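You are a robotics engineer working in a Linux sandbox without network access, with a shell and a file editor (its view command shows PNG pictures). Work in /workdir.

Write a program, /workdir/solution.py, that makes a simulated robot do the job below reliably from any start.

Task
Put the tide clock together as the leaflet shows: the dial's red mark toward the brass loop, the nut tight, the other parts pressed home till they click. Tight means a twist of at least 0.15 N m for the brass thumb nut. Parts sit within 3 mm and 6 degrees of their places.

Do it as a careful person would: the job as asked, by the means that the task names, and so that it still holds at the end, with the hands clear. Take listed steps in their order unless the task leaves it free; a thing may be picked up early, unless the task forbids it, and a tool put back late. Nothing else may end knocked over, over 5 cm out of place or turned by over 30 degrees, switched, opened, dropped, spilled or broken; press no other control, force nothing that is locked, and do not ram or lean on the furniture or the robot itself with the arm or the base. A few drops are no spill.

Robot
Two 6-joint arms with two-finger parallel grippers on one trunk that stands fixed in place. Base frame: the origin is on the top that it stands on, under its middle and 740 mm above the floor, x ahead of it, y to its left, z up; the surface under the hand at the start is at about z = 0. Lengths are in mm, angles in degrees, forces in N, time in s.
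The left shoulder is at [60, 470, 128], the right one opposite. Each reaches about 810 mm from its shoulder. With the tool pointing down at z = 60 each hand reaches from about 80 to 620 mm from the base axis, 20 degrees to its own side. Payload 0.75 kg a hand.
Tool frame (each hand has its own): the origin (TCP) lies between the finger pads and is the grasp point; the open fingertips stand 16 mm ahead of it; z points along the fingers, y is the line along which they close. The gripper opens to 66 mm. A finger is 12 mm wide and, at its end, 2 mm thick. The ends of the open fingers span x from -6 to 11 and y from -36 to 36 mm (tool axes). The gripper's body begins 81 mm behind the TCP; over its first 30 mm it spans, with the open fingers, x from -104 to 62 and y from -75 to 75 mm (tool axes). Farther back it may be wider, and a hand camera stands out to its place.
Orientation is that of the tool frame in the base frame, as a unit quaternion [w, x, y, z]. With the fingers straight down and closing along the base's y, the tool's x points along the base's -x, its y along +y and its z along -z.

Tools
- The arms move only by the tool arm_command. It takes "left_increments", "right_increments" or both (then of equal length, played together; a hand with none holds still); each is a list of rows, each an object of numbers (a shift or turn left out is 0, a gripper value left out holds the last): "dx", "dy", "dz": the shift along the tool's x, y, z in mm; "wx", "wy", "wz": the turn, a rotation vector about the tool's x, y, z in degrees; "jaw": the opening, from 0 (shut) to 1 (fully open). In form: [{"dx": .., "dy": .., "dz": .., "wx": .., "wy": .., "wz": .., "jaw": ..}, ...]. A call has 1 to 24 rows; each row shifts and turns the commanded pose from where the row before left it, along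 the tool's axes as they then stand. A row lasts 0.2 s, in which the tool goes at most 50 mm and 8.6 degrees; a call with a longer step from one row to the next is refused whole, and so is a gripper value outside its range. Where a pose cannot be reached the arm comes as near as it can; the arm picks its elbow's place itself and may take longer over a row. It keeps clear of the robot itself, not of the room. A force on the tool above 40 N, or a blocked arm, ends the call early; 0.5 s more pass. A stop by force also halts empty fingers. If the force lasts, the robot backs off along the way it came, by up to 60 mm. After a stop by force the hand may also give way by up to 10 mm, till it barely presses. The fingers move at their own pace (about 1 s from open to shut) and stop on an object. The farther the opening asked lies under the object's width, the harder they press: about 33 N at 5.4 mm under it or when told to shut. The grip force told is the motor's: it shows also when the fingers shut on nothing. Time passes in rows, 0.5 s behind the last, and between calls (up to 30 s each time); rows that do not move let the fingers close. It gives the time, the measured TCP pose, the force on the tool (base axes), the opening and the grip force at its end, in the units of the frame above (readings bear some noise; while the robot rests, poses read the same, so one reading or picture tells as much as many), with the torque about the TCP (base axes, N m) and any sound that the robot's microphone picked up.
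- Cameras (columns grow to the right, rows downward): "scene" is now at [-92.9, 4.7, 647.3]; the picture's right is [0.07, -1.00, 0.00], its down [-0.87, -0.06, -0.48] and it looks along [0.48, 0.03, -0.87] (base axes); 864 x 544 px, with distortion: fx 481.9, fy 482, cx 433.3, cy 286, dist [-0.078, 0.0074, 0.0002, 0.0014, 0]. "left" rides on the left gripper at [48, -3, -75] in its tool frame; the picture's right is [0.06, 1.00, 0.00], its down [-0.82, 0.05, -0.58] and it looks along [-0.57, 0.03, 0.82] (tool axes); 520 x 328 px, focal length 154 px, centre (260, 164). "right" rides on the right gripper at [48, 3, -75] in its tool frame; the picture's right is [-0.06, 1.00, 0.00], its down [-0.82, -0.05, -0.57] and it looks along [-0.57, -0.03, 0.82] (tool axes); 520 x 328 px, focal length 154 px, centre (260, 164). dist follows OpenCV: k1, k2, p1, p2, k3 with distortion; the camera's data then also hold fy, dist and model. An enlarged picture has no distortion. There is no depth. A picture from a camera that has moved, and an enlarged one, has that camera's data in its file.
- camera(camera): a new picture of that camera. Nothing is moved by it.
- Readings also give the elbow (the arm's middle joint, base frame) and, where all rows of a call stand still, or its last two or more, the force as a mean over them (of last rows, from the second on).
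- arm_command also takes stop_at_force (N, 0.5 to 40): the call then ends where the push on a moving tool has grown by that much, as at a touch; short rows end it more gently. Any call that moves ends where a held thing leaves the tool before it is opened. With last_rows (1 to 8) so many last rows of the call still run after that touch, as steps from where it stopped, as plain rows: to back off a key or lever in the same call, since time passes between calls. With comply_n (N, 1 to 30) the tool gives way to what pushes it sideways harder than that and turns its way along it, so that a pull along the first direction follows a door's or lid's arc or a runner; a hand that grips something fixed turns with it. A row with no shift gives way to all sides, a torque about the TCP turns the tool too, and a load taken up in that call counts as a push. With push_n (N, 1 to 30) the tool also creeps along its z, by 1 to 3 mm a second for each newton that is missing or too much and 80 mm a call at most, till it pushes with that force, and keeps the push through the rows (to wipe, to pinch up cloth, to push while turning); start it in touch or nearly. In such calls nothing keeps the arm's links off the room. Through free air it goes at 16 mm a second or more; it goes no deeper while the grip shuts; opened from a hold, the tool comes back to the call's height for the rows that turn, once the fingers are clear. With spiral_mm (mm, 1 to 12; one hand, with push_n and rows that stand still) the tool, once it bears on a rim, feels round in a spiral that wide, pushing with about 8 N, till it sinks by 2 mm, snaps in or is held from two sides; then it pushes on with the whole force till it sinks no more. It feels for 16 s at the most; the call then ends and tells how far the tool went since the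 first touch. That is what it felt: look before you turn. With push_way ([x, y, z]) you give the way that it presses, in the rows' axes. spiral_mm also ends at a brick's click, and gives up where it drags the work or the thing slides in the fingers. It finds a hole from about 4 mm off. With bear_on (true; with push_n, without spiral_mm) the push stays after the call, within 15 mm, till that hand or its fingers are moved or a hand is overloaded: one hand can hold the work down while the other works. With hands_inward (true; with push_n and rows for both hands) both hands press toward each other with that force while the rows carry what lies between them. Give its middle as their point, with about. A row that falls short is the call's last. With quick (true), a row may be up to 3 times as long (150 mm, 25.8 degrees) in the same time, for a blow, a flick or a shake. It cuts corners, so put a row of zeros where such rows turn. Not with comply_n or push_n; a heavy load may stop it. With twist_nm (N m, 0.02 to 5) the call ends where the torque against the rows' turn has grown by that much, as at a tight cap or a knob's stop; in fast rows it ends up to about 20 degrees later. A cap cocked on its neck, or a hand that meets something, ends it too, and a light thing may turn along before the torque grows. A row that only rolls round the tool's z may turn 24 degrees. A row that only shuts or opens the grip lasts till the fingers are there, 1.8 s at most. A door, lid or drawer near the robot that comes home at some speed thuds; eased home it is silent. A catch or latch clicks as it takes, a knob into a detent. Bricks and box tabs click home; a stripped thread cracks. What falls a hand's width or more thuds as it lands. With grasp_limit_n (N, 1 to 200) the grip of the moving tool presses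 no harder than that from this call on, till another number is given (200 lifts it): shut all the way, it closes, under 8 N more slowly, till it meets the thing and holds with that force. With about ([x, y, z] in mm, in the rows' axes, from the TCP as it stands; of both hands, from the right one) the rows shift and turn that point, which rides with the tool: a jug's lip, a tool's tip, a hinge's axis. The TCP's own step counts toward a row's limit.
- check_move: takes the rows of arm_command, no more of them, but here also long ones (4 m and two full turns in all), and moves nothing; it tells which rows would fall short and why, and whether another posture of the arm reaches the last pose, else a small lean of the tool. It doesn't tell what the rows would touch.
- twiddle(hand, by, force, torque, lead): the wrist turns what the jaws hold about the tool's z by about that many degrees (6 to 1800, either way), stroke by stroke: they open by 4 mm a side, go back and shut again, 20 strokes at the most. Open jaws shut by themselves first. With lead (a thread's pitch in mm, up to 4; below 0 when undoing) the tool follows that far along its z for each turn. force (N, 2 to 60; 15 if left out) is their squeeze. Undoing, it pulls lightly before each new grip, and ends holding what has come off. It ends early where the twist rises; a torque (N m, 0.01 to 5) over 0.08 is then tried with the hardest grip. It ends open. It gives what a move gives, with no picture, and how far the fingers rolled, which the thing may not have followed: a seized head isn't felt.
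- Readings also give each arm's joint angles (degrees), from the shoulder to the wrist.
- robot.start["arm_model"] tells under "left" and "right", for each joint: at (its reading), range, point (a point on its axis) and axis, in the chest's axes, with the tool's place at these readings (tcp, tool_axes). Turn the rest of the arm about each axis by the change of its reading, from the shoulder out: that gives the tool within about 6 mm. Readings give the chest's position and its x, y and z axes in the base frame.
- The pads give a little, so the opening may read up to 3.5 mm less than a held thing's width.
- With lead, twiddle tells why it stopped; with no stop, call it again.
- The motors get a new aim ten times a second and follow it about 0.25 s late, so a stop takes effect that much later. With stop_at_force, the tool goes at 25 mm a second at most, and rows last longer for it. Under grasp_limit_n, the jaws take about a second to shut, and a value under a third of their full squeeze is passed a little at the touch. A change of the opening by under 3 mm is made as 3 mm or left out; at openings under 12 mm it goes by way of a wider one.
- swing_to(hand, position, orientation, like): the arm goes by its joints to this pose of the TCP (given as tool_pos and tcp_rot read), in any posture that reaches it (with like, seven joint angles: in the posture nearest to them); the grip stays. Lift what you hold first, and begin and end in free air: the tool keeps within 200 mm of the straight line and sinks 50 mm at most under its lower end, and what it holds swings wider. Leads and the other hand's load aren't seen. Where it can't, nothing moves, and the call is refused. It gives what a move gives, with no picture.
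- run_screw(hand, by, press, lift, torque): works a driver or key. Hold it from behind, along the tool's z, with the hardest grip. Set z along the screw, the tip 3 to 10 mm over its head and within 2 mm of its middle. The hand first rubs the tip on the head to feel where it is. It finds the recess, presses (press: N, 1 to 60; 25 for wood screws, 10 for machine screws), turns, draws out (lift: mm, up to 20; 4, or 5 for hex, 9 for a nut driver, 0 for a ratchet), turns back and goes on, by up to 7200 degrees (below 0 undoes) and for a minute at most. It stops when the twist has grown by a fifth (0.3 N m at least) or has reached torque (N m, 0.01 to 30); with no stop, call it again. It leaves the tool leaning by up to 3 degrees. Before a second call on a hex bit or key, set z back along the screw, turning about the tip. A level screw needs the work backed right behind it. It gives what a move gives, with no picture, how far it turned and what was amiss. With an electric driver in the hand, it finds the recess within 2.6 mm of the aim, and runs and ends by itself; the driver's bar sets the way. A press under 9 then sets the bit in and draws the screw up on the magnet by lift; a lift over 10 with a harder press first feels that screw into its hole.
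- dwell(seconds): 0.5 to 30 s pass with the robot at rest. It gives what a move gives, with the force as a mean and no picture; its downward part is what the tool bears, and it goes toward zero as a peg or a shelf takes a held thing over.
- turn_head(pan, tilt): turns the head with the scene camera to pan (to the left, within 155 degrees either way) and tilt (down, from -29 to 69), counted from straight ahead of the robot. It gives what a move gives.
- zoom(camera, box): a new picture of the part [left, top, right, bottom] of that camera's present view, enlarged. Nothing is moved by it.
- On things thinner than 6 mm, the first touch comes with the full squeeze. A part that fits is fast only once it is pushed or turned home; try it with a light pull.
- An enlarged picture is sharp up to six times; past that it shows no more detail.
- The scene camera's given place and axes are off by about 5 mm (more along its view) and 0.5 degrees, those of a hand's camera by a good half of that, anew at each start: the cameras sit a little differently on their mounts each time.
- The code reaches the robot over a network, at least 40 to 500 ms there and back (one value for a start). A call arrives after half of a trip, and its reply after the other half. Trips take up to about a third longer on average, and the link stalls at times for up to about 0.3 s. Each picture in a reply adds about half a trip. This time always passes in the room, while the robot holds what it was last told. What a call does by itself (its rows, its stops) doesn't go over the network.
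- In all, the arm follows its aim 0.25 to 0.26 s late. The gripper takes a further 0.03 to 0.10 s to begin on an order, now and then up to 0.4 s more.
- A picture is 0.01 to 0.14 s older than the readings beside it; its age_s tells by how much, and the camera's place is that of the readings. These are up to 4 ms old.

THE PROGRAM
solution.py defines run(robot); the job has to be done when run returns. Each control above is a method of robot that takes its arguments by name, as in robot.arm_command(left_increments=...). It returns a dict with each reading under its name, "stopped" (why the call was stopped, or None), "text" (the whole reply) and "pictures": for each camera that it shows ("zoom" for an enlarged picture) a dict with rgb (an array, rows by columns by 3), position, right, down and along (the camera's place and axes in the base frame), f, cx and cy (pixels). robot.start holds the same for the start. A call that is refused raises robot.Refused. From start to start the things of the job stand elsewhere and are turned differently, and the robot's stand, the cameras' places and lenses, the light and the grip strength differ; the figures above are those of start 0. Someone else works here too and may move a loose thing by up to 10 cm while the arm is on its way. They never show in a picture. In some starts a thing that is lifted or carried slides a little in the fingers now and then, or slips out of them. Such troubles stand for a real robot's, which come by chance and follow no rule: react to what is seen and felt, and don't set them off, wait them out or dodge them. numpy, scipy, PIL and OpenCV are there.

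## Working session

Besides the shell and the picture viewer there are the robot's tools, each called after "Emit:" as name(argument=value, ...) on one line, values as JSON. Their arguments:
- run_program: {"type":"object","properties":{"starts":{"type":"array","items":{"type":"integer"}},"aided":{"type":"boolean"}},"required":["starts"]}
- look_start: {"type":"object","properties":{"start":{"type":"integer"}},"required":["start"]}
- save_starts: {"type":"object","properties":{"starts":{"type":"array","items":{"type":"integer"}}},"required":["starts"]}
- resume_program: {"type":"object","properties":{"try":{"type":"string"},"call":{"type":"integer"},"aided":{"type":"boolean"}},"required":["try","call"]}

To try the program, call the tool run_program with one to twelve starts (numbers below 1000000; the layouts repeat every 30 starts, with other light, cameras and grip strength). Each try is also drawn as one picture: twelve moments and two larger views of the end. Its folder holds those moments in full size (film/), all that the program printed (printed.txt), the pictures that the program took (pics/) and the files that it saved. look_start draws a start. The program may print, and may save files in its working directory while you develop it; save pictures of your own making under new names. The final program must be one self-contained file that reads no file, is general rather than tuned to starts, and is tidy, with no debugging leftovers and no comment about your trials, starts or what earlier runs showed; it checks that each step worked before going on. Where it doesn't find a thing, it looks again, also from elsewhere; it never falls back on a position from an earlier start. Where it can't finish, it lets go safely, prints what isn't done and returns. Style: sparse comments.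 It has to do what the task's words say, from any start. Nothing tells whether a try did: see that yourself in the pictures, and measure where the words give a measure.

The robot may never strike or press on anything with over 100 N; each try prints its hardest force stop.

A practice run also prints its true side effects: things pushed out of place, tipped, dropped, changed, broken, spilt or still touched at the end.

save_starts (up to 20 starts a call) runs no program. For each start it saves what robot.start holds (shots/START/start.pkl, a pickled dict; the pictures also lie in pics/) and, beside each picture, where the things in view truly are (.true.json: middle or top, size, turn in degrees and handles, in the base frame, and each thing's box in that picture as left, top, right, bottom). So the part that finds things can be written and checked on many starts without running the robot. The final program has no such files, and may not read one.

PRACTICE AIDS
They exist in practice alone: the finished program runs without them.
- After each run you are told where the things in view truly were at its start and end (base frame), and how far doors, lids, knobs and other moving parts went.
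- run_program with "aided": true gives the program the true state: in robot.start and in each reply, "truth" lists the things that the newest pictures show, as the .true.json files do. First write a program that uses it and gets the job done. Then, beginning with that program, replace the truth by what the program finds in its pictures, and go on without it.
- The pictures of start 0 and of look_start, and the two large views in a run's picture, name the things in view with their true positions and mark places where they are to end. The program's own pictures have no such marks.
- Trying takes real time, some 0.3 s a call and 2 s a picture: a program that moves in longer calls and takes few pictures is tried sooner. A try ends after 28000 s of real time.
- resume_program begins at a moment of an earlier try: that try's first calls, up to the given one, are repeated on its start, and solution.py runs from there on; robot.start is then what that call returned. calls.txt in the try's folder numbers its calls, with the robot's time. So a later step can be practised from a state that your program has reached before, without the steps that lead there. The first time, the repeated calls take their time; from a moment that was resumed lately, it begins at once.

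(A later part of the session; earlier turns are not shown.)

```bash
cd /workdir && cat src/i_job.py
```

```text
# ---------------------------------------------------------------- planning

Plan = namedtuple("Plan", "cost arm grip target")
NO_PLAN = Plan(np.inf, None, None, None)


class Planner(Bench):
    """Chooses arms, grips and places to put things down."""
    BODY = [(x, y, -81) for x in (-104, -21, 62) for y in (-75, 0, 75)]
    MAST, RIGHTING = (-20, 0), 84
    room = None

    def effort(self, arm, T, twist=0.0):
        """How awkward a pose is: twisted, stretched, or with the gripper's body close to something."""
        body = apply(T, self.BODY)
        q = arm.joints(T) if body[:, 2].min() > 34 else None
        if q is None:
            return np.inf
        roll = arm.sense * np.degrees(q[5])
        crowd = [max(room - np.linalg.norm(body[:, :2] - xy, axis=1).min(), 0) / 10
                 for xy, room in ((arm.shoulder[:2, 3], 90), (self.MAST, 60))]
        for part in self.parts if body[:, 2].min() < 90 else ():
            over = np.linalg.norm(body[:, :2] - part.T[:2, 3], axis=1) < part.radius + 20
            if part.known and part.parent is not arm and over.any():
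                crowd.append(max(part.points()[:, 2].max() + 32 - body[over, 2].min(), 0) / 4)
        return ((roll - twist) / 120) ** 2 + (roll / 160) ** 8 + (max(arm.span(T) - 560, 0) / 20) ** 2 + np.square(crowd).sum()

    def cramp(self, part, T):
        """How little room the open fingers have round a part with the tool at T, as seen and as felt."""
        fingers = apply(T, [(x, side * (part.width / 2 + y), z) for side in SIDES for x in (-3, 9)
                            for y, z in ((1, 15), (part.gap / 2 + 3, 15), (part.gap / 2 + 10, 0), (part.gap / 2 + 17, -15))])
        cost = 2 * max((self.ground(fingers, part) - fingers[:, 2]).max(), 0)
        cost += sum(4 * (way @ T[:3, 1]) ** 8 for way in part.fumbles)
        if T[2, 3] < 25:
            tips = apply(T, [(0, side * (part.width / 2 + 14), 10) for side in SIDES])
            cost += (np.maximum(16 - self.room[tuple(self.table.cells(tips).T)], 0) ** 2).sum() / 16
        return cost

    def swing(self, G, start, target):
        """The cost of turning a part that is held off its middle."""
        return (np.hypot(*G[:2, 3]) * wrap(yaw_of(target) - yaw_of(start)) / 4000) ** 2

    def plan(self, part, start, targets, clear):
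        """The best way to take a part from start to one of the targets, coming in at the height clear over it."""
        best = NO_PLAN
        for arm in self.arms:
            known = {}
            for cost, G in part.grips():
                cost += self.effort(arm, raised(start @ G, 25)) + self.cramp(part, start @ G)
                if cost > best.cost or arm.joints(start @ G) is None:
                    continue
                for target in targets:
                    goal = raised(target, clear) @ G
                    key = tuple(np.round(goal, 2).flat)
                    if key not in known:
                        known[key] = self.effort(arm, goal, part.twist)
                    plan = Plan(cost + known[key] + self.swing(G, start, target), arm, G, target)
                    best = min(best, plan, key=lambda plan: plan.cost)
        return best

    def plan_to_seat(self, part, start):
        return self.plan(part, start, [self.seat(part) @ turn for turn in part.turns()], part.gates[0] + 6)

    def spots(self, part, righting=0):
        """Free places on the table, those that suit both arms first, each with the part's possible poses."""
        xy, spots = self.table.xy, []
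        room = np.min([self.room * (np.abs(xy[..., 0] - 250) < 110)]
                      + [np.linalg.norm(xy - other.T[:2, 3], axis=-1) - other.radius
                         for other in self.parts if other is not part and other.known and not other.parent], axis=0)
        far = np.max([np.linalg.norm(xy - arm.shoulder[:2, 3], axis=-1) for arm in self.arms], axis=0)
        far[room < min(part.radius + 18, room.max())] = np.inf
        while len(spots) < 6 and np.isfinite(far.min()):
            at = xy[np.unravel_index(np.argmin(far), far.shape)]
            spots.append([frame((*at, 0), yaw=yaw) @ part.stance(righting) for yaw in range(0, 360, 20)])
            far[np.linalg.norm(xy - at, axis=-1) < 50] = np.inf
        return spots

    def plan_relay(self, part, limit):
        """A first leg after which the part gets to its seat at a cost under limit, or is righted; else None."""
        best = None
        for targets in self.spots(part, 0 if self.in_case(part) else self.RIGHTING):
            first = self.plan(part, part.T, targets, 20)
            if first.cost < limit:
                total = first.cost + (0 if part.fallen else self.plan_to_seat(part, first.target).cost)
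                if total < limit:
                    best, limit = first, total
            if limit < 5:
                break
        return best


# ---------------------------------------------------------------- handling

class Handler(Planner):
    """Picks parts up, carries them and sets them down."""
    WAIT = {"left": (230, 400, 115), "right": (200, -280, 115)}
    SLIPS = (sigmas(z=4), sigmas(x=4), sigmas(rx=5), sigmas(ry=8), sigmas(rz=7), sigmas(3, 0, 3, 3, 6, 5))

    def grasp(self, arm, part, T):
        """Shuts the fingers on a part at the tool pose T."""
        if not arm.settle(T, within=0.6) and np.linalg.norm(offset(T, arm.T)[:3]) > 2.5:
            raise Trouble(f"the fingers don't get round the {part.name}")
        arm.jaws(0)
        if abs(arm.opening - part.width + 1) > 3.5:
            arm.jaws(part.width + part.gap)
            raise Trouble(f"the fingers missed the {part.name}")
        local = inv(arm.T) @ part.T
        if part is not self.rim:
            local[1, 3] = 0
        droop = frame(PINCH, rot(X * np.radians(part.droop) * np.sign(local[1, 3]))) @ frame(-PINCH)
        part.put(droop @ local, sigmas(0.4, 0.4, 0.2), arm)
        part.shake(1.5 * part.wobble, PINCH)
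        part.handled = True

    def regard(self, arm, part):
        """Finds how a held part lies in the fingers now; says False if it can't be made out."""
        if arm.opening < part.width - 6:
            raise Trouble(f"the {part.name} has slipped out")
        part.shake(part.wobble, PINCH)
        eyes = [self.scene] * (part is self.rim) + [arm.eye]
        return any([self.look(eye, part, slips=self.SLIPS) for eye in eyes])

    def pick(self, arm, part, G):
        self.park(*[other for other in self.arms if other is not arm])
        if not arm.gauged:
            self.gauge(arm)
        self.fly(arm, part.aloft(part.T) @ G)
        for height, pace in ((24, 25), (13 if part.parent else 5, 10)):
            if not self.find(arm.eye, part):
                part.known = part.handled and self.survey(arm.eye, self.chart(arm.eye), part)
                raise Trouble(f"the {part.name} isn't where it was")
            if height == 24:
                arm.jaws(part.width + (part.gap if part.parent else 16))
            arm.go(raised(part.T @ G, height), pace)
        if part.parent:
            arm.settle(raised(part.T @ G, 13), within=0.8)
            self.lower(arm, part.T @ G, floor=0.0)
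        else:
            arm.step(raised(part.T @ G, 2))
        lift = part.gates[0] + 4 if part.parent else 25
        part.fumbles.append(arm.T[:3, 1])
        self.grasp(arm, part, part.T @ G)
        part.fumbles.clear()
        arm.go(arm.within_reach(raised(arm.T, lift)), 10)
        if not (self.regard(arm, part) or part.fallen):
            raise Trouble(f"the {part.name} can't be made out in the fingers")

    def carry(self, arm, part, target):
        """Takes a held part to a height over target, keeping away from what stands behind the case."""
        self.fly(arm, part.aloft(part.T) @ inv(part.local))
        beyond = part.T[0, 3] - self.case.T[0, 3]
        if beyond > 20:
            self.fly(arm, frame(-X * beyond) @ arm.T)
        self.fly(arm, part.aloft(target) @ inv(part.local))

    def lower(self, arm, goal, tip=np.eye(4), floor=-2.0):
        """Steps tip down over goal until it meets something or is at floor; gives its height."""
        stuck, clicks, heights = 0, self.link.clicks, [offset(arm.T @ tip, goal)[2]]
        while stuck < 2 and heights[-1] > floor + 0.8 and self.link.clicks == clicks and len(heights) < 40:
            arm.step(raised(goal, max(min(heights) - 2.5, floor)), tip)
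            heights.append(offset(arm.T @ tip, goal)[2])
            stuck = stuck + 1 if arm.force[2] > 3.5 and heights[-2] - heights[-1] < 0.5 else 0
        return heights[-1]

    def set_down(self, arm, part, target):
        self.carry(arm, part, target)
        clear = 7 if self.regard(arm, part) else 15
        arm.go(raised(target, clear) @ inv(part.local), 15)
        self.lower(arm, target, part.local, 6 - clear)
        T, part.handled = part.T, tilt_of(target) > 5
        arm.jaws(part.width + part.gap)
        self.lay(part, T, 2, 2)
        part.known = not part.handled
        arm.go(arm.within_reach(raised(arm.T, 20)), 8)
        if part is self.nut:
            # The dial is loose until the nut holds it, so it is checked again.
            self.dial.fast = False
            self.dial.shake(spread(0.1, 0, 0, 5))

    def sight(self, arm):
        """Finds the case from over it."""
        self.case.shake(spread(0.3, 0, 0, 0.3))
        if self.held(arm) is self.dial:
            return self.find(self.scene, self.case, self.dial)
        return self.find_case(arm.eye) or self.find_case(self.scene)

    def review(self, arm, part):
        if not (self.sight(arm) and self.regard(arm, part)):
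            raise Trouble(f"the case or the {part.name} can't be made out")

    def approach(self, arm, part):
        """Brings a held part over the case, wherever that is by now; gives the turn in which it will go on."""
        for _ in range(3):
            targets = [self.seat(part) @ turn for turn in part.turns()]
            costs = [self.effort(arm, raised(T, part.gates[0] + 2) @ inv(part.local), part.twist)
                     + self.swing(part.local, part.T, T) for T in targets]
            if not np.isfinite(min(costs)):
                break
            self.carry(arm, part, targets[np.argmin(costs)])
            if self.sight(arm):
                return part.turns()[np.argmin(costs)]
            self.fly(arm, arm.hover(self.WAIT[arm.side], arm.twist))
            self.locate(self.case)
        raise Trouble(f"the {part.name} can't be brought over the case as it is held")

    def insert(self, arm, part):
        """Sets a held part on its seat, feeling round a little if it catches."""
        turn, gates = self.approach(arm, part), part.gates
        self.regard(arm, part)
        arm.go(arm.within_reach(raised(self.seat(part) @ turn, gates[0] + 5) @ inv(part.local)), 20)
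        for k in range(8):
            self.review(arm, part)
            aside = 0.45 * k ** 0.5 * (k > 1) * np.array([np.cos(2.4 * k), np.sin(2.4 * k), 0])
            goal = frame(aside) @ self.seat(part) @ turn
            for gate, floor in zip(gates, gates[1:] + (-2,)):
                arm.settle(raised(goal, gate), part.local)
                height = self.lower(arm, goal, part.local, floor)
                if height > max(floor, part.rest) + part.slack and not self.link.clicks:
                    break
            else:
                return
            gates = (height + 2.5,) + tuple(gate for gate in part.gates if gate < height - 2)
            arm.glide(np.zeros(6))
            arm.step(raised(part.T, 2.5), part.local)
        raise Trouble(f"the {part.name} doesn't go onto its seat")

    def align(self, arm, part):
        """Turns a part on the spindle until it points to the loop."""
        for _ in range(4):
            self.review(arm, part)
            yaw = self.miss(part).yaw
            if abs(yaw) < 1.5:
                break
            arm.step(nudged(part.T, sigmas(rz=-yaw)), part.local)

    def mount(self, part, height, doubt):
        """Takes a part to lie in the case at a height over its seat."""
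        T = inv(self.case.T) @ part.T
        local = frame((*T[:2, 3], part.seat[2] + height), yaw=np.degrees(np.arctan2(T[1, 0], T[0, 0])))
        part.put(local, spread(0.8, doubt, doubt, 1.5 if part.period else 0.01), self.case)

    def release(self, arm, part):
        """Lets go of a part on its seat."""
        height = np.clip(self.miss(part).height, 0, part.rest)
        self.mount(part, *((0, 0.15) if self.link.clicks or not part.rest else (height, 1)))
        arm.glide(np.zeros(6))
        arm.jaws(part.width + part.gap)
        self.case.shake(spread(1.2, 0, 0, 1))

    def withdraw(self, arm, part):
        """Lifts the empty hand off the case and looks at the part that it has left there."""
        arm.go(arm.within_reach(raised(arm.T, 15)), 5)
        self.rise(arm, 100)
        arm.jaws(arm.JAW)
        if self.find_case(arm.eye) and not self.find(arm.eye, part):
            part.known = self.link.clicks > 0 or part in (self.case, self.nut)

    def recover(self):
        """Frees the hands after a step that went wrong."""
        for arm in self.arms:
            part = self.held(arm)
            if part and (self.link.clicks or self.placed(part)):
                self.release(arm, part)
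                self.withdraw(arm, part)
            elif part and arm.opening < part.width - 6:
                part.put(part.T, spread(1, 1, 1, 1))
                part.known = False
                arm.jaws(part.width + part.gap)
            elif part:
                arm.go(arm.within_reach(raised(arm.T, max(part.carry - part.T[2, 3], 0))), 8)
                targets = [target for spot in self.spots(part) for target in spot]
                self.set_down(arm, part, min(targets, key=lambda T: self.swing(part.local, part.T, T)
                                             + self.effort(arm, raised(T, 20) @ inv(part.local))))


# ---------------------------------------------------------------- the job

class Job(Handler):
    WOUND = 160.0
    idle = (0.05,)

    def push(self, arms, loads, depth):
        """Bears down harder and harder until something clicks or the hands have sunk by depth."""
        starts = [arm.T for arm in arms]
        for load, (arm, start) in product(loads, zip(arms, starts)):
            sunk = start[2, 3] - arm.T[2, 3]
            if self.link.clicks or sunk > depth:
                break
            arm.step(raised(start, -sunk - 0.7), load=load)

    def press(self, part):
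        """Presses a placed part home with the fingertips; the rim needs a hand on either side."""
        top = part.T[:3, 3] + Z * part.top
        if part is self.rim:
            ways = [unit((arm.shoulder[:3, 3] - top) * (1, 1, 0)) for arm in self.arms]
            way = unit(ways[0] - ways[1])
            hands = [(arm, pointing(top + 75 * out, np.degrees(np.arctan2(-out[1], -out[0])), 28))
                     for arm, out in ((self.right, -way), (self.left, way))]
        else:
            hands = [min(((arm, pointing(top, yaw_of(self.case.T) + yaw, lean)) for arm in self.arms
                          for yaw in range(0, 360, 90) for lean in part.leans),
                         key=lambda hand: self.effort(hand[0], raised(hand[1], 30)) + (180 - tilt_of(hand[1])) / 10)]
        arms = [arm for arm, _ in hands]
        for arm in arms:
            if not arm.gauged:
                self.gauge(arm)
                self.park(arm)
        for arm, T in hands:
            self.fly(arm, raised(T, 45))
            if not (self.sight(arm) and self.find(arm.eye, part)):
                raise Trouble(f"the {part.name} isn't where it was")
            T[:3, 3] += part.T[:3, 3] + Z * part.top - top
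            arm.jaws(26 if part is self.movement else 0)
            arm.go(raised(T, 9), 10)
            arm.settle(raised(T, 3.5), within=0.7)
        for height, (arm, T) in product((1.5, 0, -1), hands):
            arm.step(raised(T, height))
        self.push(arms, np.arange(5, 22, 3) if part is self.rim else np.arange(6, 31, 4), part.rest + 3)
        self.mount(part, *((0, 0.15) if self.link.clicks else (part.rest / 2, 1 + part.rest / 2)))
        for arm in arms:
            arm.glide(np.zeros(6))
        for arm in arms:
            arm.go(arm.within_reach(raised(arm.T, 20)), 8)
        self.park(*arms[:-1])
        self.withdraw(arms[-1], part)

    def take_nut(self, arm):
        """Winds the open hand back, notes the torque of the bare wrist, and grips the nut on the spindle."""
        arm.roll(-self.WOUND - 10 - arm.twist)
        for _ in range(2):
            arm.roll(4)
            self.idle += (arm.roll_torque,)
        if not (self.sight(arm) and self.find(arm.eye, self.nut)):
            raise Trouble("the nut isn't where it was")
        self.grasp(arm, self.nut, arm.hover(self.nut.T[:3, 3] + Z * (TIP[2] - 4), arm.twist) @ frame(-0.7 * X))

    def stroke(self, arm, height):
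        """Turns the held nut, in small steps near the dial, and bears on it so that the case stands still."""
        arm.glide(np.zeros(6), load=12)
        top, twists = arm.T[2, 3], [0.0] * 8
        arm.roll(np.clip((height - 0.6) / self.nut.pitch * 360, 0, self.WOUND - arm.twist))
        while arm.twist < self.WOUND - 5 and top - arm.T[2, 3] < 3 and not self.nut.fast:
            arm.roll(4 if max(twists[-2:]) > 0.09 else 10)
            twists.append(arm.roll_torque - np.mean(self.idle))
            self.nut.fast = any(np.mean(twists[-n:]) > tight for n, tight in ((1, 0.3), (2, 0.21), (8, 0.17)))

    def screw(self, arm):
        """Runs the held nut down until it is tight."""
        nut = self.nut
        for _ in range(20):
            height, start = min(self.miss(nut).height, nut.rest), arm.twist
            nut.threaded |= height > nut.rest / 2
            if not nut.threaded:
                nut.turn_over()
                raise Trouble("the nut slides over the thread, so it is upside down")
            if np.hypot(*nut.local[:2, 3]) < 2.2 and tilt_of(arm.T) > 176:
                self.stroke(arm, height)
            height = 0 if nut.fast else max(height - (arm.twist - start) / 360 * nut.pitch, 0)
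            self.release(arm, nut)
            nut.put(inv(self.case.T) @ raised(self.seat(nut), height), spread(0.3, 0.3, 0.2, 0.01), self.case)
            self.dial.shake(spread(0.1, 0, 0, 1))
            if nut.fast:
                return self.withdraw(arm, self.case)
            self.take_nut(arm)
        raise Failure("the nut doesn't get tight")

    def fasten_nut(self):
        """Takes hold of a nut that is on the spindle already, and screws it down."""
        over = self.nut.T[:3, 3] + Z * 45
        arm = min(self.arms, key=lambda arm: self.effort(arm, arm.hover(over)))
        if not arm.gauged:
            self.gauge(arm)
        self.fly(arm, arm.hover(over + Z * 8, -self.WOUND))
        if not (self.sight(arm) and self.find(arm.eye, self.nut)):
            raise Trouble("the nut isn't where it was")
        arm.jaws(self.nut.width + self.nut.gap)
        arm.go(arm.hover(self.nut.T[:3, 3] + Z * (TIP[2] + 2), -self.WOUND), 10)
        self.take_nut(arm)
        self.screw(arm)

    def bring(self, part):
        """Takes a part to its seat, or sets it down so that it can be taken there."""
        self.room = self.table.room(part.points())
        direct = not (part.fallen or part is self.nut and self.in_case(part))
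        plan = self.plan_to_seat(part, part.T) if direct else NO_PLAN
        relay = self.plan_relay(part, plan.cost - 6) if plan.cost > 9 else None
        if not (relay or plan.arm):
            raise Trouble(f"the {part.name} is out of reach")
        _, arm, G, target = relay or plan
        self.pick(arm, part, G)
        if relay:
            return self.set_down(arm, part, target)
        self.insert(arm, part)
        if part is self.nut:
            part.threaded = False
            return self.screw(arm)
        if isinstance(part, Pointer) and not self.link.clicks:
            self.align(arm, part)
        if part.clicks and part is not self.rim:
            self.push([arm], (5, 10, 14, 18, 21), max(self.miss(part).height, 1) + 2)
        self.release(arm, part)
        self.withdraw(arm, part)

    def advance(self, part):
        """Looks at how things stand and does the next thing toward making the part fast in its place."""
        self.recover()
        self.park(*self.arms)
        self.turn_head(self.pan)
        if not part.known:
            self.locate(part)
        self.locate(self.case)
        if not part.parent or part is self.dial:
            self.locate(part)
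        ready = part.parent is self.case and self.placed(part)
        if self.link.clicks if part.clicks else ready and part is self.dial:
            part.fast = True
        elif not ready or part.presses == 2:
            part.presses = 0
            self.bring(part)
        elif part is self.nut:
            self.fasten_nut()
        else:
            part.presses += 1
            self.press(part)

    def prepare(self):
        self.park(*self.arms)
        for arm in self.arms:
            arm.eye.find_fingers()
        self.turn_head(self.PANS[0])
        for part in (self.case, self.dial, self.rim, self.movement, self.cell, self.hand, self.nut):
            self.survey(self.scene, self.table, part)

    def assemble(self):
        while not self.rim.fast:
            part = next(part for part in self.parts[1:] if not part.fast)
            part.tries += 1
            if part.tries > 16:
                raise Failure(f"the {part.name} could not be fitted")
            try:
                self.advance(part)
            except (Trouble, ValueError, cv2.error) as trouble:
                print(f"{part.name}: {trouble}")
            if part.fast:
                self.link.clicks = 0
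            if self.dial.fast:
                self.case.close()

    def leave(self):
        """Frees and parks the hands, and tells how the job stands."""
        for _ in range(3):
            try:
                self.recover()
                self.park(*self.arms)
                break
            except Trouble as trouble:
                print(trouble)
        undone = [part.name for part in self.parts[1:] if not (part.fast and self.placed(part))]
        print("Not done: " + ", ".join(undone) if undone else "The clock is together.")


def run(robot):
    job = Job(robot)
    try:
        job.prepare()
        job.assemble()
    except (Trouble, Failure) as trouble:
        print(trouble)
    job.leave()
```

```bash
cd /workdir && cat src/h_bench.py src/e_belief.py src/a_geom.py
```

```text
# ---------------------------------------------------------------- looking

Miss = namedtuple("Miss", "aside height tilt yaw")


class Bench:
    """The robot and the kit, and what is known of where everything is."""
    PARK = {"left": (260, 360, 280), "right": (200, -300, 280)}
    PANS, TILT = (8, 36, -20), 62

    def __init__(self, robot):
        self.link, self.belief = Link(robot), Belief()
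        self.arms = self.left, self.right = [Arm(self.link, self.belief, side) for side in ("left", "right")]
        for arm in self.arms:
            arm.eye, arm.gauged = Eye(self.link, self.belief, arm.side, arm), False
        self.scene, self.pan, self.table = Eye(self.link, self.belief, "scene"), None, None
        self.parts = [kind(self.belief) for kind in (Case, Cell, Movement, Dial, Nut, Hand, Rim)]
        self.case, self.cell, self.movement, self.dial, self.nut, self.hand, self.rim = self.parts

    def held(self, arm):
        return next((part for part in self.parts if part.parent is arm), None)

    def seat(self, part):
        T = self.case.T @ frame(part.seat)
        if part in (self.dial, self.nut, self.hand):
            T[:2, 3] = self.movement.T[:2, 3]
        return T

    def miss(self, part):
        T = inv(self.seat(part)) @ part.T
        tilt = np.degrees(np.arcsin(abs(T[2, 0]))) if part is self.cell else tilt_of(T)
        yaw = wrap(np.degrees(np.arctan2(T[1, 0], T[0, 0])), part.period) if part.period else 0.0
        return Miss(np.hypot(*T[:2, 3]), T[2, 3], tilt, yaw)

    def placed(self, part):
        """Whether a part lies on its seat, or is ready to be made fast there."""
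        miss = self.miss(part)
        return part.known and miss.aside < 2.5 and abs(miss.height) < part.rest + 2 and miss.tilt < 5 and abs(miss.yaw) < 3.5

    def in_case(self, part):
        return np.linalg.norm((part.T - self.case.T)[:2, 3]) < 85

    def rise(self, arm, z=95.0):
        if arm.T[2, 3] < z - 10:
            arm.go(arm.within_reach(raised(arm.T, z - arm.T[2, 3])))

    def fly(self, arm, goal):
        """Goes over the things on the table to goal, or as near to it as the arm reaches."""
        self.rise(arm)
        arm.go(arm.within_reach(goal))

    def park(self, *arms):
        for arm in arms:
            if not self.held(arm) and np.linalg.norm(arm.T[:3, 3] - self.PARK[arm.side]) > 40:
                self.rise(arm, 120)
                arm.go(down(self.PARK[arm.side], 0))
                if arm.opening < arm.JAW - 3:
                    arm.jaws(arm.JAW)

    def masked(self, eye, view):
        for arm in self.arms:
            if view and eye.arm in (None, arm):
                opening = self.held(arm).width if self.held(arm) else arm.opening
                for hull in [apply(arm.T, P) for P in finger_hulls(opening)] + ([] if eye.arm else arm.hulls()):
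                    view.blank(hull)
        return view

    def others(self, part):
        return [(other.shape, other.T) for other in self.parts if other is not part and other.known]

    def ground(self, P, part):
        """The height of what lies under the points P, apart from part."""
        return np.max([np.zeros(len(P))] + [shape.top(apply(inv(T), P)) + T[2, 3] for shape, T in self.others(part)], axis=0)

    def resting(self, part, xy, yaw):
        """The pose in which a part would lie at xy, on the table or on other parts."""
        T = frame((*xy, part.foot), yaw=yaw)
        if part.handled and np.linalg.norm(xy - self.seat(part)[:2, 3]) < 4:
            return frame((*xy, self.seat(part)[2, 3] + part.rest), yaw=yaw)
        P = apply(T, part.sole)
        heights = self.ground(P, part)
        if part is self.case or not heights.any():
            return T
        plane = np.c_[P[:, :2] - xy, np.ones(len(P))]
        a, b, c = linprog((0, 0, 1), -plane, -heights, bounds=[(-0.6, 0.6), (-0.6, 0.6), (None, None)]).x
        return nudged(T, np.r_[0, 0, c, np.arctan(b), -np.arctan(a), 0])

    def lay(self, part, T, xy, yaw):
        """Takes a part to lie at about T: flat on the table, or, if it was lost, in any way and riding on the case."""
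        yaw, part.known = yaw if part.period or tilt_of(T) > 50 else 0.01, True
        if part.handled:
            part.put(inv(self.case.T) @ T, spread(xy, 3, 6, yaw), self.case)
        else:
            part.put(frame((*T[:2, 3], part.foot), yaw=yaw_of(T)), spread(xy, 0.15, 0.05, yaw))

    def measure(self, eye, view, part):
        """Fits a part in a view, searching as widely as its pose is in doubt."""
        view.T = eye.T
        cov, others, starts = self.belief.doubt(part, eye), self.others(part), [part.T]
        size, way = np.linalg.eigh(cov[3:, 3:])
        slide = cov[0, 0] + cov[1, 1]
        for k in (2, 1):
            sigma = np.sqrt(size[k])
            span = min(2.5 * sigma, np.pi)
            n = min(int(span * part.radius / 2.5), 70 // len(starts), 70 if sigma > 0.3 else 4)
            nudge = cov[:, 3:] @ way[:, k] / size[k]
            starts = [nudged(T, i * nudge * span / (n + 0.5)) for T in starts for i in range(-n, n + 1)]
            slide -= (n > 0) * size[k] * nudge[:2] @ nudge[:2]
        reach = max(3 * np.sqrt(max(slide, 0)), 2.5)
        tries = search(view, part.shape, [part.T], reach, others)[:1] if reach > 2.5 else [part.T]
        if len(starts) > 1:
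            tries += search(view, part.shape, starts, reach, others)[:3]
        if cov[2, 2] > 2 and eye.arm:
            tries += [nudged(part.T, cov[2] * k / np.sqrt(cov[2, 2])) for k in (-2, -1.3, -0.6, 0.6, 1.3)]
        fits = [fit(view, part.shape, T, part.T, cov, others) for T in tries]
        for found in fits:
            found.merit -= 0.3 * self.belief.surprise(part, eye, found)
        return max(fits, key=lambda found: found.merit)

    def match(self, eye, view, part, slips=()):
        """Learns a part's pose from a view, if need be with one of the slips; gives the fit, or None."""
        before, options = self.belief.P, []
        for slip in (np.zeros(6), *slips):
            self.belief.P = before.copy()
            part.shake(slip, PINCH)
            found = self.measure(eye, view, part)
            # A slip has to be borne out the more, the poorer the fit is, and most so if it is sideways.
            proof = np.count_nonzero(slip) + slip.any() * (2 + (30 + 20 * slip[0]) * max(0.8 - found.support, 0))
            options.append((found.merit - proof, self.belief.P, found))
            if not proof and found.support > 0.88 and self.belief.surprise(part, eye, found) < 15:
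                break
        _, self.belief.P, found = max(options, key=lambda option: option[0])
        turned = self.belief.doubt(part, eye)[5, 5] > 0.3 and part.period
        if (found.support < 0.5 or len(found.met) < 20 or found.share(part.mark, unseen=not turned) < 0.25
                or self.belief.surprise(part, eye, found) > 40):
            self.belief.P = before
            return None
        self.belief.learn(part, eye, found)
        return found

    def look(self, eye, part, *also, slips=()):
        """Looks at a part, and at others in the same picture."""
        margin = (10 if slips else 6) + 2 * np.sqrt(np.trace(self.belief.doubt(part, eye)[:3, :3]))
        view = self.masked(eye, eye.zoom(part.hull(), margin))
        found = view and self.match(eye, view, part, slips)
        for other in also if found else ():
            self.match(eye, view, other)
        return found

    def find(self, eye, part, *also):
        """Like look, but allows that the part has been pushed a little, or that the case has turned."""
        before, body = self.belief.P.copy(), self.case if part.fast else part
        shakes = [np.zeros(6), spread(5, 3, 4, 6) if body.parent else spread(6, 0, 0, 6)]
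        for sigma in shakes + [spread(0, 0, 0, 100)] * (body is self.case):
            body.shake(sigma)
            found = self.look(eye, part, *also)
            if found:
                return found
        self.belief.P = before
        return None

    def find_case(self, eye):
        """Finds the case, by the dial once that is on."""
        if self.dial.fast:
            return self.find(eye, self.dial, self.case)
        return self.find(eye, self.case, *[self.movement] * self.movement.fast)

    def chart(self, eye):
        return Map(self.masked(eye, eye.picture()))

    def turn_head(self, pan):
        if pan != self.pan:
            self.link("turn_head", pan=pan, tilt=self.TILT)
            self.pan = pan
        self.table = self.chart(self.scene)

    def places(self, table, part):
        """Where the colours of a view suggest a part."""
        taken = [other.points() for other in self.parts if other.known and not other.parent]
        for xy in table.candidates(part.rings, taken):
            ray = ((z, table.point(xy, part.level + z)[:2]) for z in range(40, -1, -4))
            yield next(at for z, at in ray if self.resting(part, at, 0)[2, 3] > z + part.foot - 2)

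    def inspect(self, eye, part, xy):
        """Searches round xy for a part; gives how well it matches, and its pose."""
        step = 150 / part.radius
        self.lay(part, self.resting(part, xy, 0), 10, 1)
        reach = 12 + np.sqrt(np.trace(self.belief.doubt(part, eye)[:2, :2]))
        view = self.masked(eye, eye.zoom(part.hull(), reach))
        if not view:
            return 0.0, None
        ways, matches = [[self.resting(part, xy, yaw) for yaw in np.arange(0, part.period or 1, step)]], []
        for turn in part.tumbles if part.handled else ():
            p = np.r_[xy, np.median(self.ground(apply(frame((*xy, 0)), part.sole), part))]
            ways.append([frame(p, yaw=yaw) @ part.lying(rot(np.radians(turn))) for yaw in np.arange(0, 360, step)])
        for starts in ways:
            self.lay(part, search(view, part.shape, starts, reach, self.others(part))[0], 3, step)
            found = self.measure(eye, view, part)
            mark = found.share(part.mark, unseen=part.handled * (found.support - 0.35))
            matches.append((min(found.support, 0.25 + mark) * min(len(found.met) / 50, 1), found.T))
        return max(matches, key=lambda match: match[0])

    def survey(self, eye, table, part):
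        """Looks for a part all over the table, and for a lost one also where it was and in the case."""
        part.known, best, last = False, (0.6, None), part.T
        likely, inside = list(self.places(table, part)), []
        if part.handled:
            likely += [apply(last, part.middle)[:2], self.seat(part)[:2, 3]]
            inside = [self.case.T[:2, 3] + xy for xy in product(range(-60, 61, 30), repeat=2) if 0 < np.hypot(*xy) < 70]
        for places in (likely, inside if part.radius < 60 else []):
            for xy in places if best[1] is None else ():
                best = max(best, self.inspect(eye, part, xy), key=lambda match: match[0])
                if best[0] > 0.8:
                    break
        self.lay(part, last if best[1] is None else best[1], 10, 2)
        part.known = best[1] is not None and bool(self.look(eye, part))
        if part is self.nut and part.T[:3, 2] @ last[:3, 2] < -0.5:
            part.turn_over()
        return part.known

    def viewpoints(self):
        """One view of the table after another, first from the head and then from the hands."""
        for pan in self.PANS:
            self.turn_head(pan)
            yield self.scene, self.table
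        self.turn_head(self.PANS[0])
        for arm, places in zip(self.arms, ([(170, 130), (310, 230), (330, 430)], [(170, -130), (300, -130)])):
            if self.case.known:
                places.insert(0, self.case.T[:2, 3] + 35 * unit(arm.shoulder[:2, 3] - self.case.T[:2, 3]))
            for xy in places if not any(map(self.held, self.arms)) else ():
                self.fly(arm, arm.hover((*xy, 150)))
                yield arm.eye, self.chart(arm.eye)
            self.park(arm)

    def locate(self, part):
        if part.known and (self.find_case(self.scene) if part is self.case else self.find(self.scene, part)):
            return
        if not any(self.survey(eye, table, part) for eye, table in self.viewpoints()):
            raise Trouble(f"the {part.name} can't be found")
        self.park(*self.arms)

    def gauge(self, arm):
        """Learns an arm's errors by looking at one thing in several postures."""
        part = self.rim if arm is self.right and self.rim.known and not self.rim.parent else self.case
        centre = part.T[:3, 3] * (1, 1, 0)
        way = (arm.shoulder[:3, 3] - centre) * (1, 1, 0)
        near = max(np.linalg.norm(way) - 520, 0)
        for twist, back, z in ((-30, 35, 130), (70, 30, 110), (-130, 15, 105)):
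            self.fly(arm, arm.hover(centre + unit(way) * max(back, near) + Z * z, twist))
            if not (self.find_case(arm.eye) if part is self.case else self.find(arm.eye, part)):
                part.known = False
                raise Trouble(f"the {part.name} isn't where it was")
        arm.gauged = True


# ---------------------------------------------------------------- what is where

def about(p, origin):
    """Turns a nudge about p into the same nudge about origin."""
    M = np.eye(6)
    M[:3, 3:] = np.cross(np.eye(3), origin - p).T
    return M


class Belief:
    """One Kalman filter for the arms' errors, the cameras' places and the parts' poses."""

    def __init__(self):
        self.P, self.members = np.zeros((0, 0)), []

    def enrol(self, member, n):
        self.members.append(member)
        self.P = np.pad(self.P, (0, n))
        return slice(len(self.P) - n, len(self.P))

    def loosen(self, slot, sigma, keep=1.0):
        self.P[slot] *= keep
        self.P[:, slot] *= keep
        self.P[slot, slot] += np.diag(np.square(sigma))

    def between(self, body, camera):
        origin = body.T[:3, 3]
        return body.jacobian(origin) - camera.jacobian(origin)

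    def doubt(self, body, camera):
        H = self.between(body, camera)
        return H @ self.P @ H.T

    def weigh(self, body, camera, found):
        A = found.rows
        H, y = A @ self.between(body, camera), found.values + A @ offset(found.T, body.T)
        S = H @ self.P @ H.T + np.eye(len(A)) + (A * spread(0.1, 0.2, 0.08, 0.08) ** 2) @ A.T
        return H, y, np.linalg.inv(S)

    def surprise(self, body, camera, found):
        _, y, W = self.weigh(body, camera, found)
        return y @ W @ y

    def learn(self, body, camera, found):
        H, y, W = self.weigh(body, camera, found)
        gain = self.P @ H.T @ W
        self.P -= gain @ H @ self.P
        self.P = (self.P + self.P.T) / 2
        change = gain @ y
        for member in self.members:
            member.correct(change[member.slot])


class Body:
    """A part or a camera. It rides on its parent, if it has one."""

    def __init__(self, belief, T, sigma, parent=None):
        self.belief, self.slot = belief, belief.enrol(self, 6)
        self.put(T, sigma, parent)

    def put(self, local, sigma, parent=None):
        self.local, self.parent = local, parent
        self.belief.loosen(self.slot, sigma, keep=0.0)

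    def correct(self, d):
        self.local = nudged(self.local, d)

    def shake(self, sigma, pivot=None):
        """Allows that it has moved on its parent, turning about pivot or about its own origin."""
        M = np.eye(6) if pivot is None else about(pivot, self.local[:3, 3])
        self.belief.P[self.slot, self.slot] += (M * np.square(sigma)) @ M.T

    @property
    def T(self):
        return self.parent.T @ self.local if self.parent else self.local

    def jacobian(self, origin):
        J = self.parent.jacobian(origin) if self.parent else np.zeros((6, len(self.belief.P)))
        R = self.parent.T[:3, :3] if self.parent else np.eye(3)
        J[:, self.slot] = about(self.T[:3, 3], origin) @ np.kron(np.eye(2), R)
        return J
"""Puts the tide clock together: cell, movement, dial, nut, hand, rim."""
from collections import namedtuple
from itertools import product

import cv2
import numpy as np
from scipy.optimize import linprog
from scipy.spatial.transform import Rotation

X, Y, Z = np.eye(3)


def rot(v):
    return cv2.Rodrigues(np.asarray(v, float))[0]


def rotvec(R):
    return Rotation.from_matrix(R).as_rotvec()


def frame(p=(0, 0, 0), R=None, yaw=0.0):
    T = np.eye(4)
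    T[:3, :3] = rot(Z * np.radians(yaw)) if R is None else R
    T[:3, 3] = p
    return T


def inv(T):
    return frame(-T[:3, :3].T @ T[:3, 3], T[:3, :3].T)


def apply(T, P):
    return np.asarray(P, float) @ T[:3, :3].T + T[:3, 3]


def nudged(T, d):
    """T shifted by d[:3] and turned by d[3:] about its own origin, in base axes."""
    return frame(T[:3, 3] + d[:3], rot(d[3:]) @ T[:3, :3])


def offset(A, B):
    """The nudge that takes B to A."""
    return np.r_[A[:3, 3] - B[:3, 3], rotvec(A[:3, :3] @ B[:3, :3].T)]


def down(p, yaw):
    """The tool at p with its fingers straight down."""
    return frame(p, yaw=yaw) @ np.diag([-1.0, 1, -1, 1])


def raised(T, dz):
    return frame(T[:3, 3] + Z * dz, T[:3, :3])


def yaw_of(T):
    return np.degrees(np.arctan2(T[1, 0] - T[0, 1], T[0, 0] + T[1, 1]))


def tilt_of(T):
    return np.degrees(np.arccos(np.clip(T[2, 2], -1, 1)))


def wrap(angle, period=360.0):
    return (angle + period / 2) % period - period / 2


def unit(v):
    return v / np.maximum(np.linalg.norm(v, axis=-1, keepdims=True), 1e-12)


def sigmas(x=0.0, y=0.0, z=0.0, rx=0.0, ry=0.0, rz=0.0):
    return np.r_[x, y, z, np.radians([rx, ry, rz])]


def spread(xy, z, tilt, yaw):
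    return sigmas(xy, xy, z, tilt, tilt, yaw)
```

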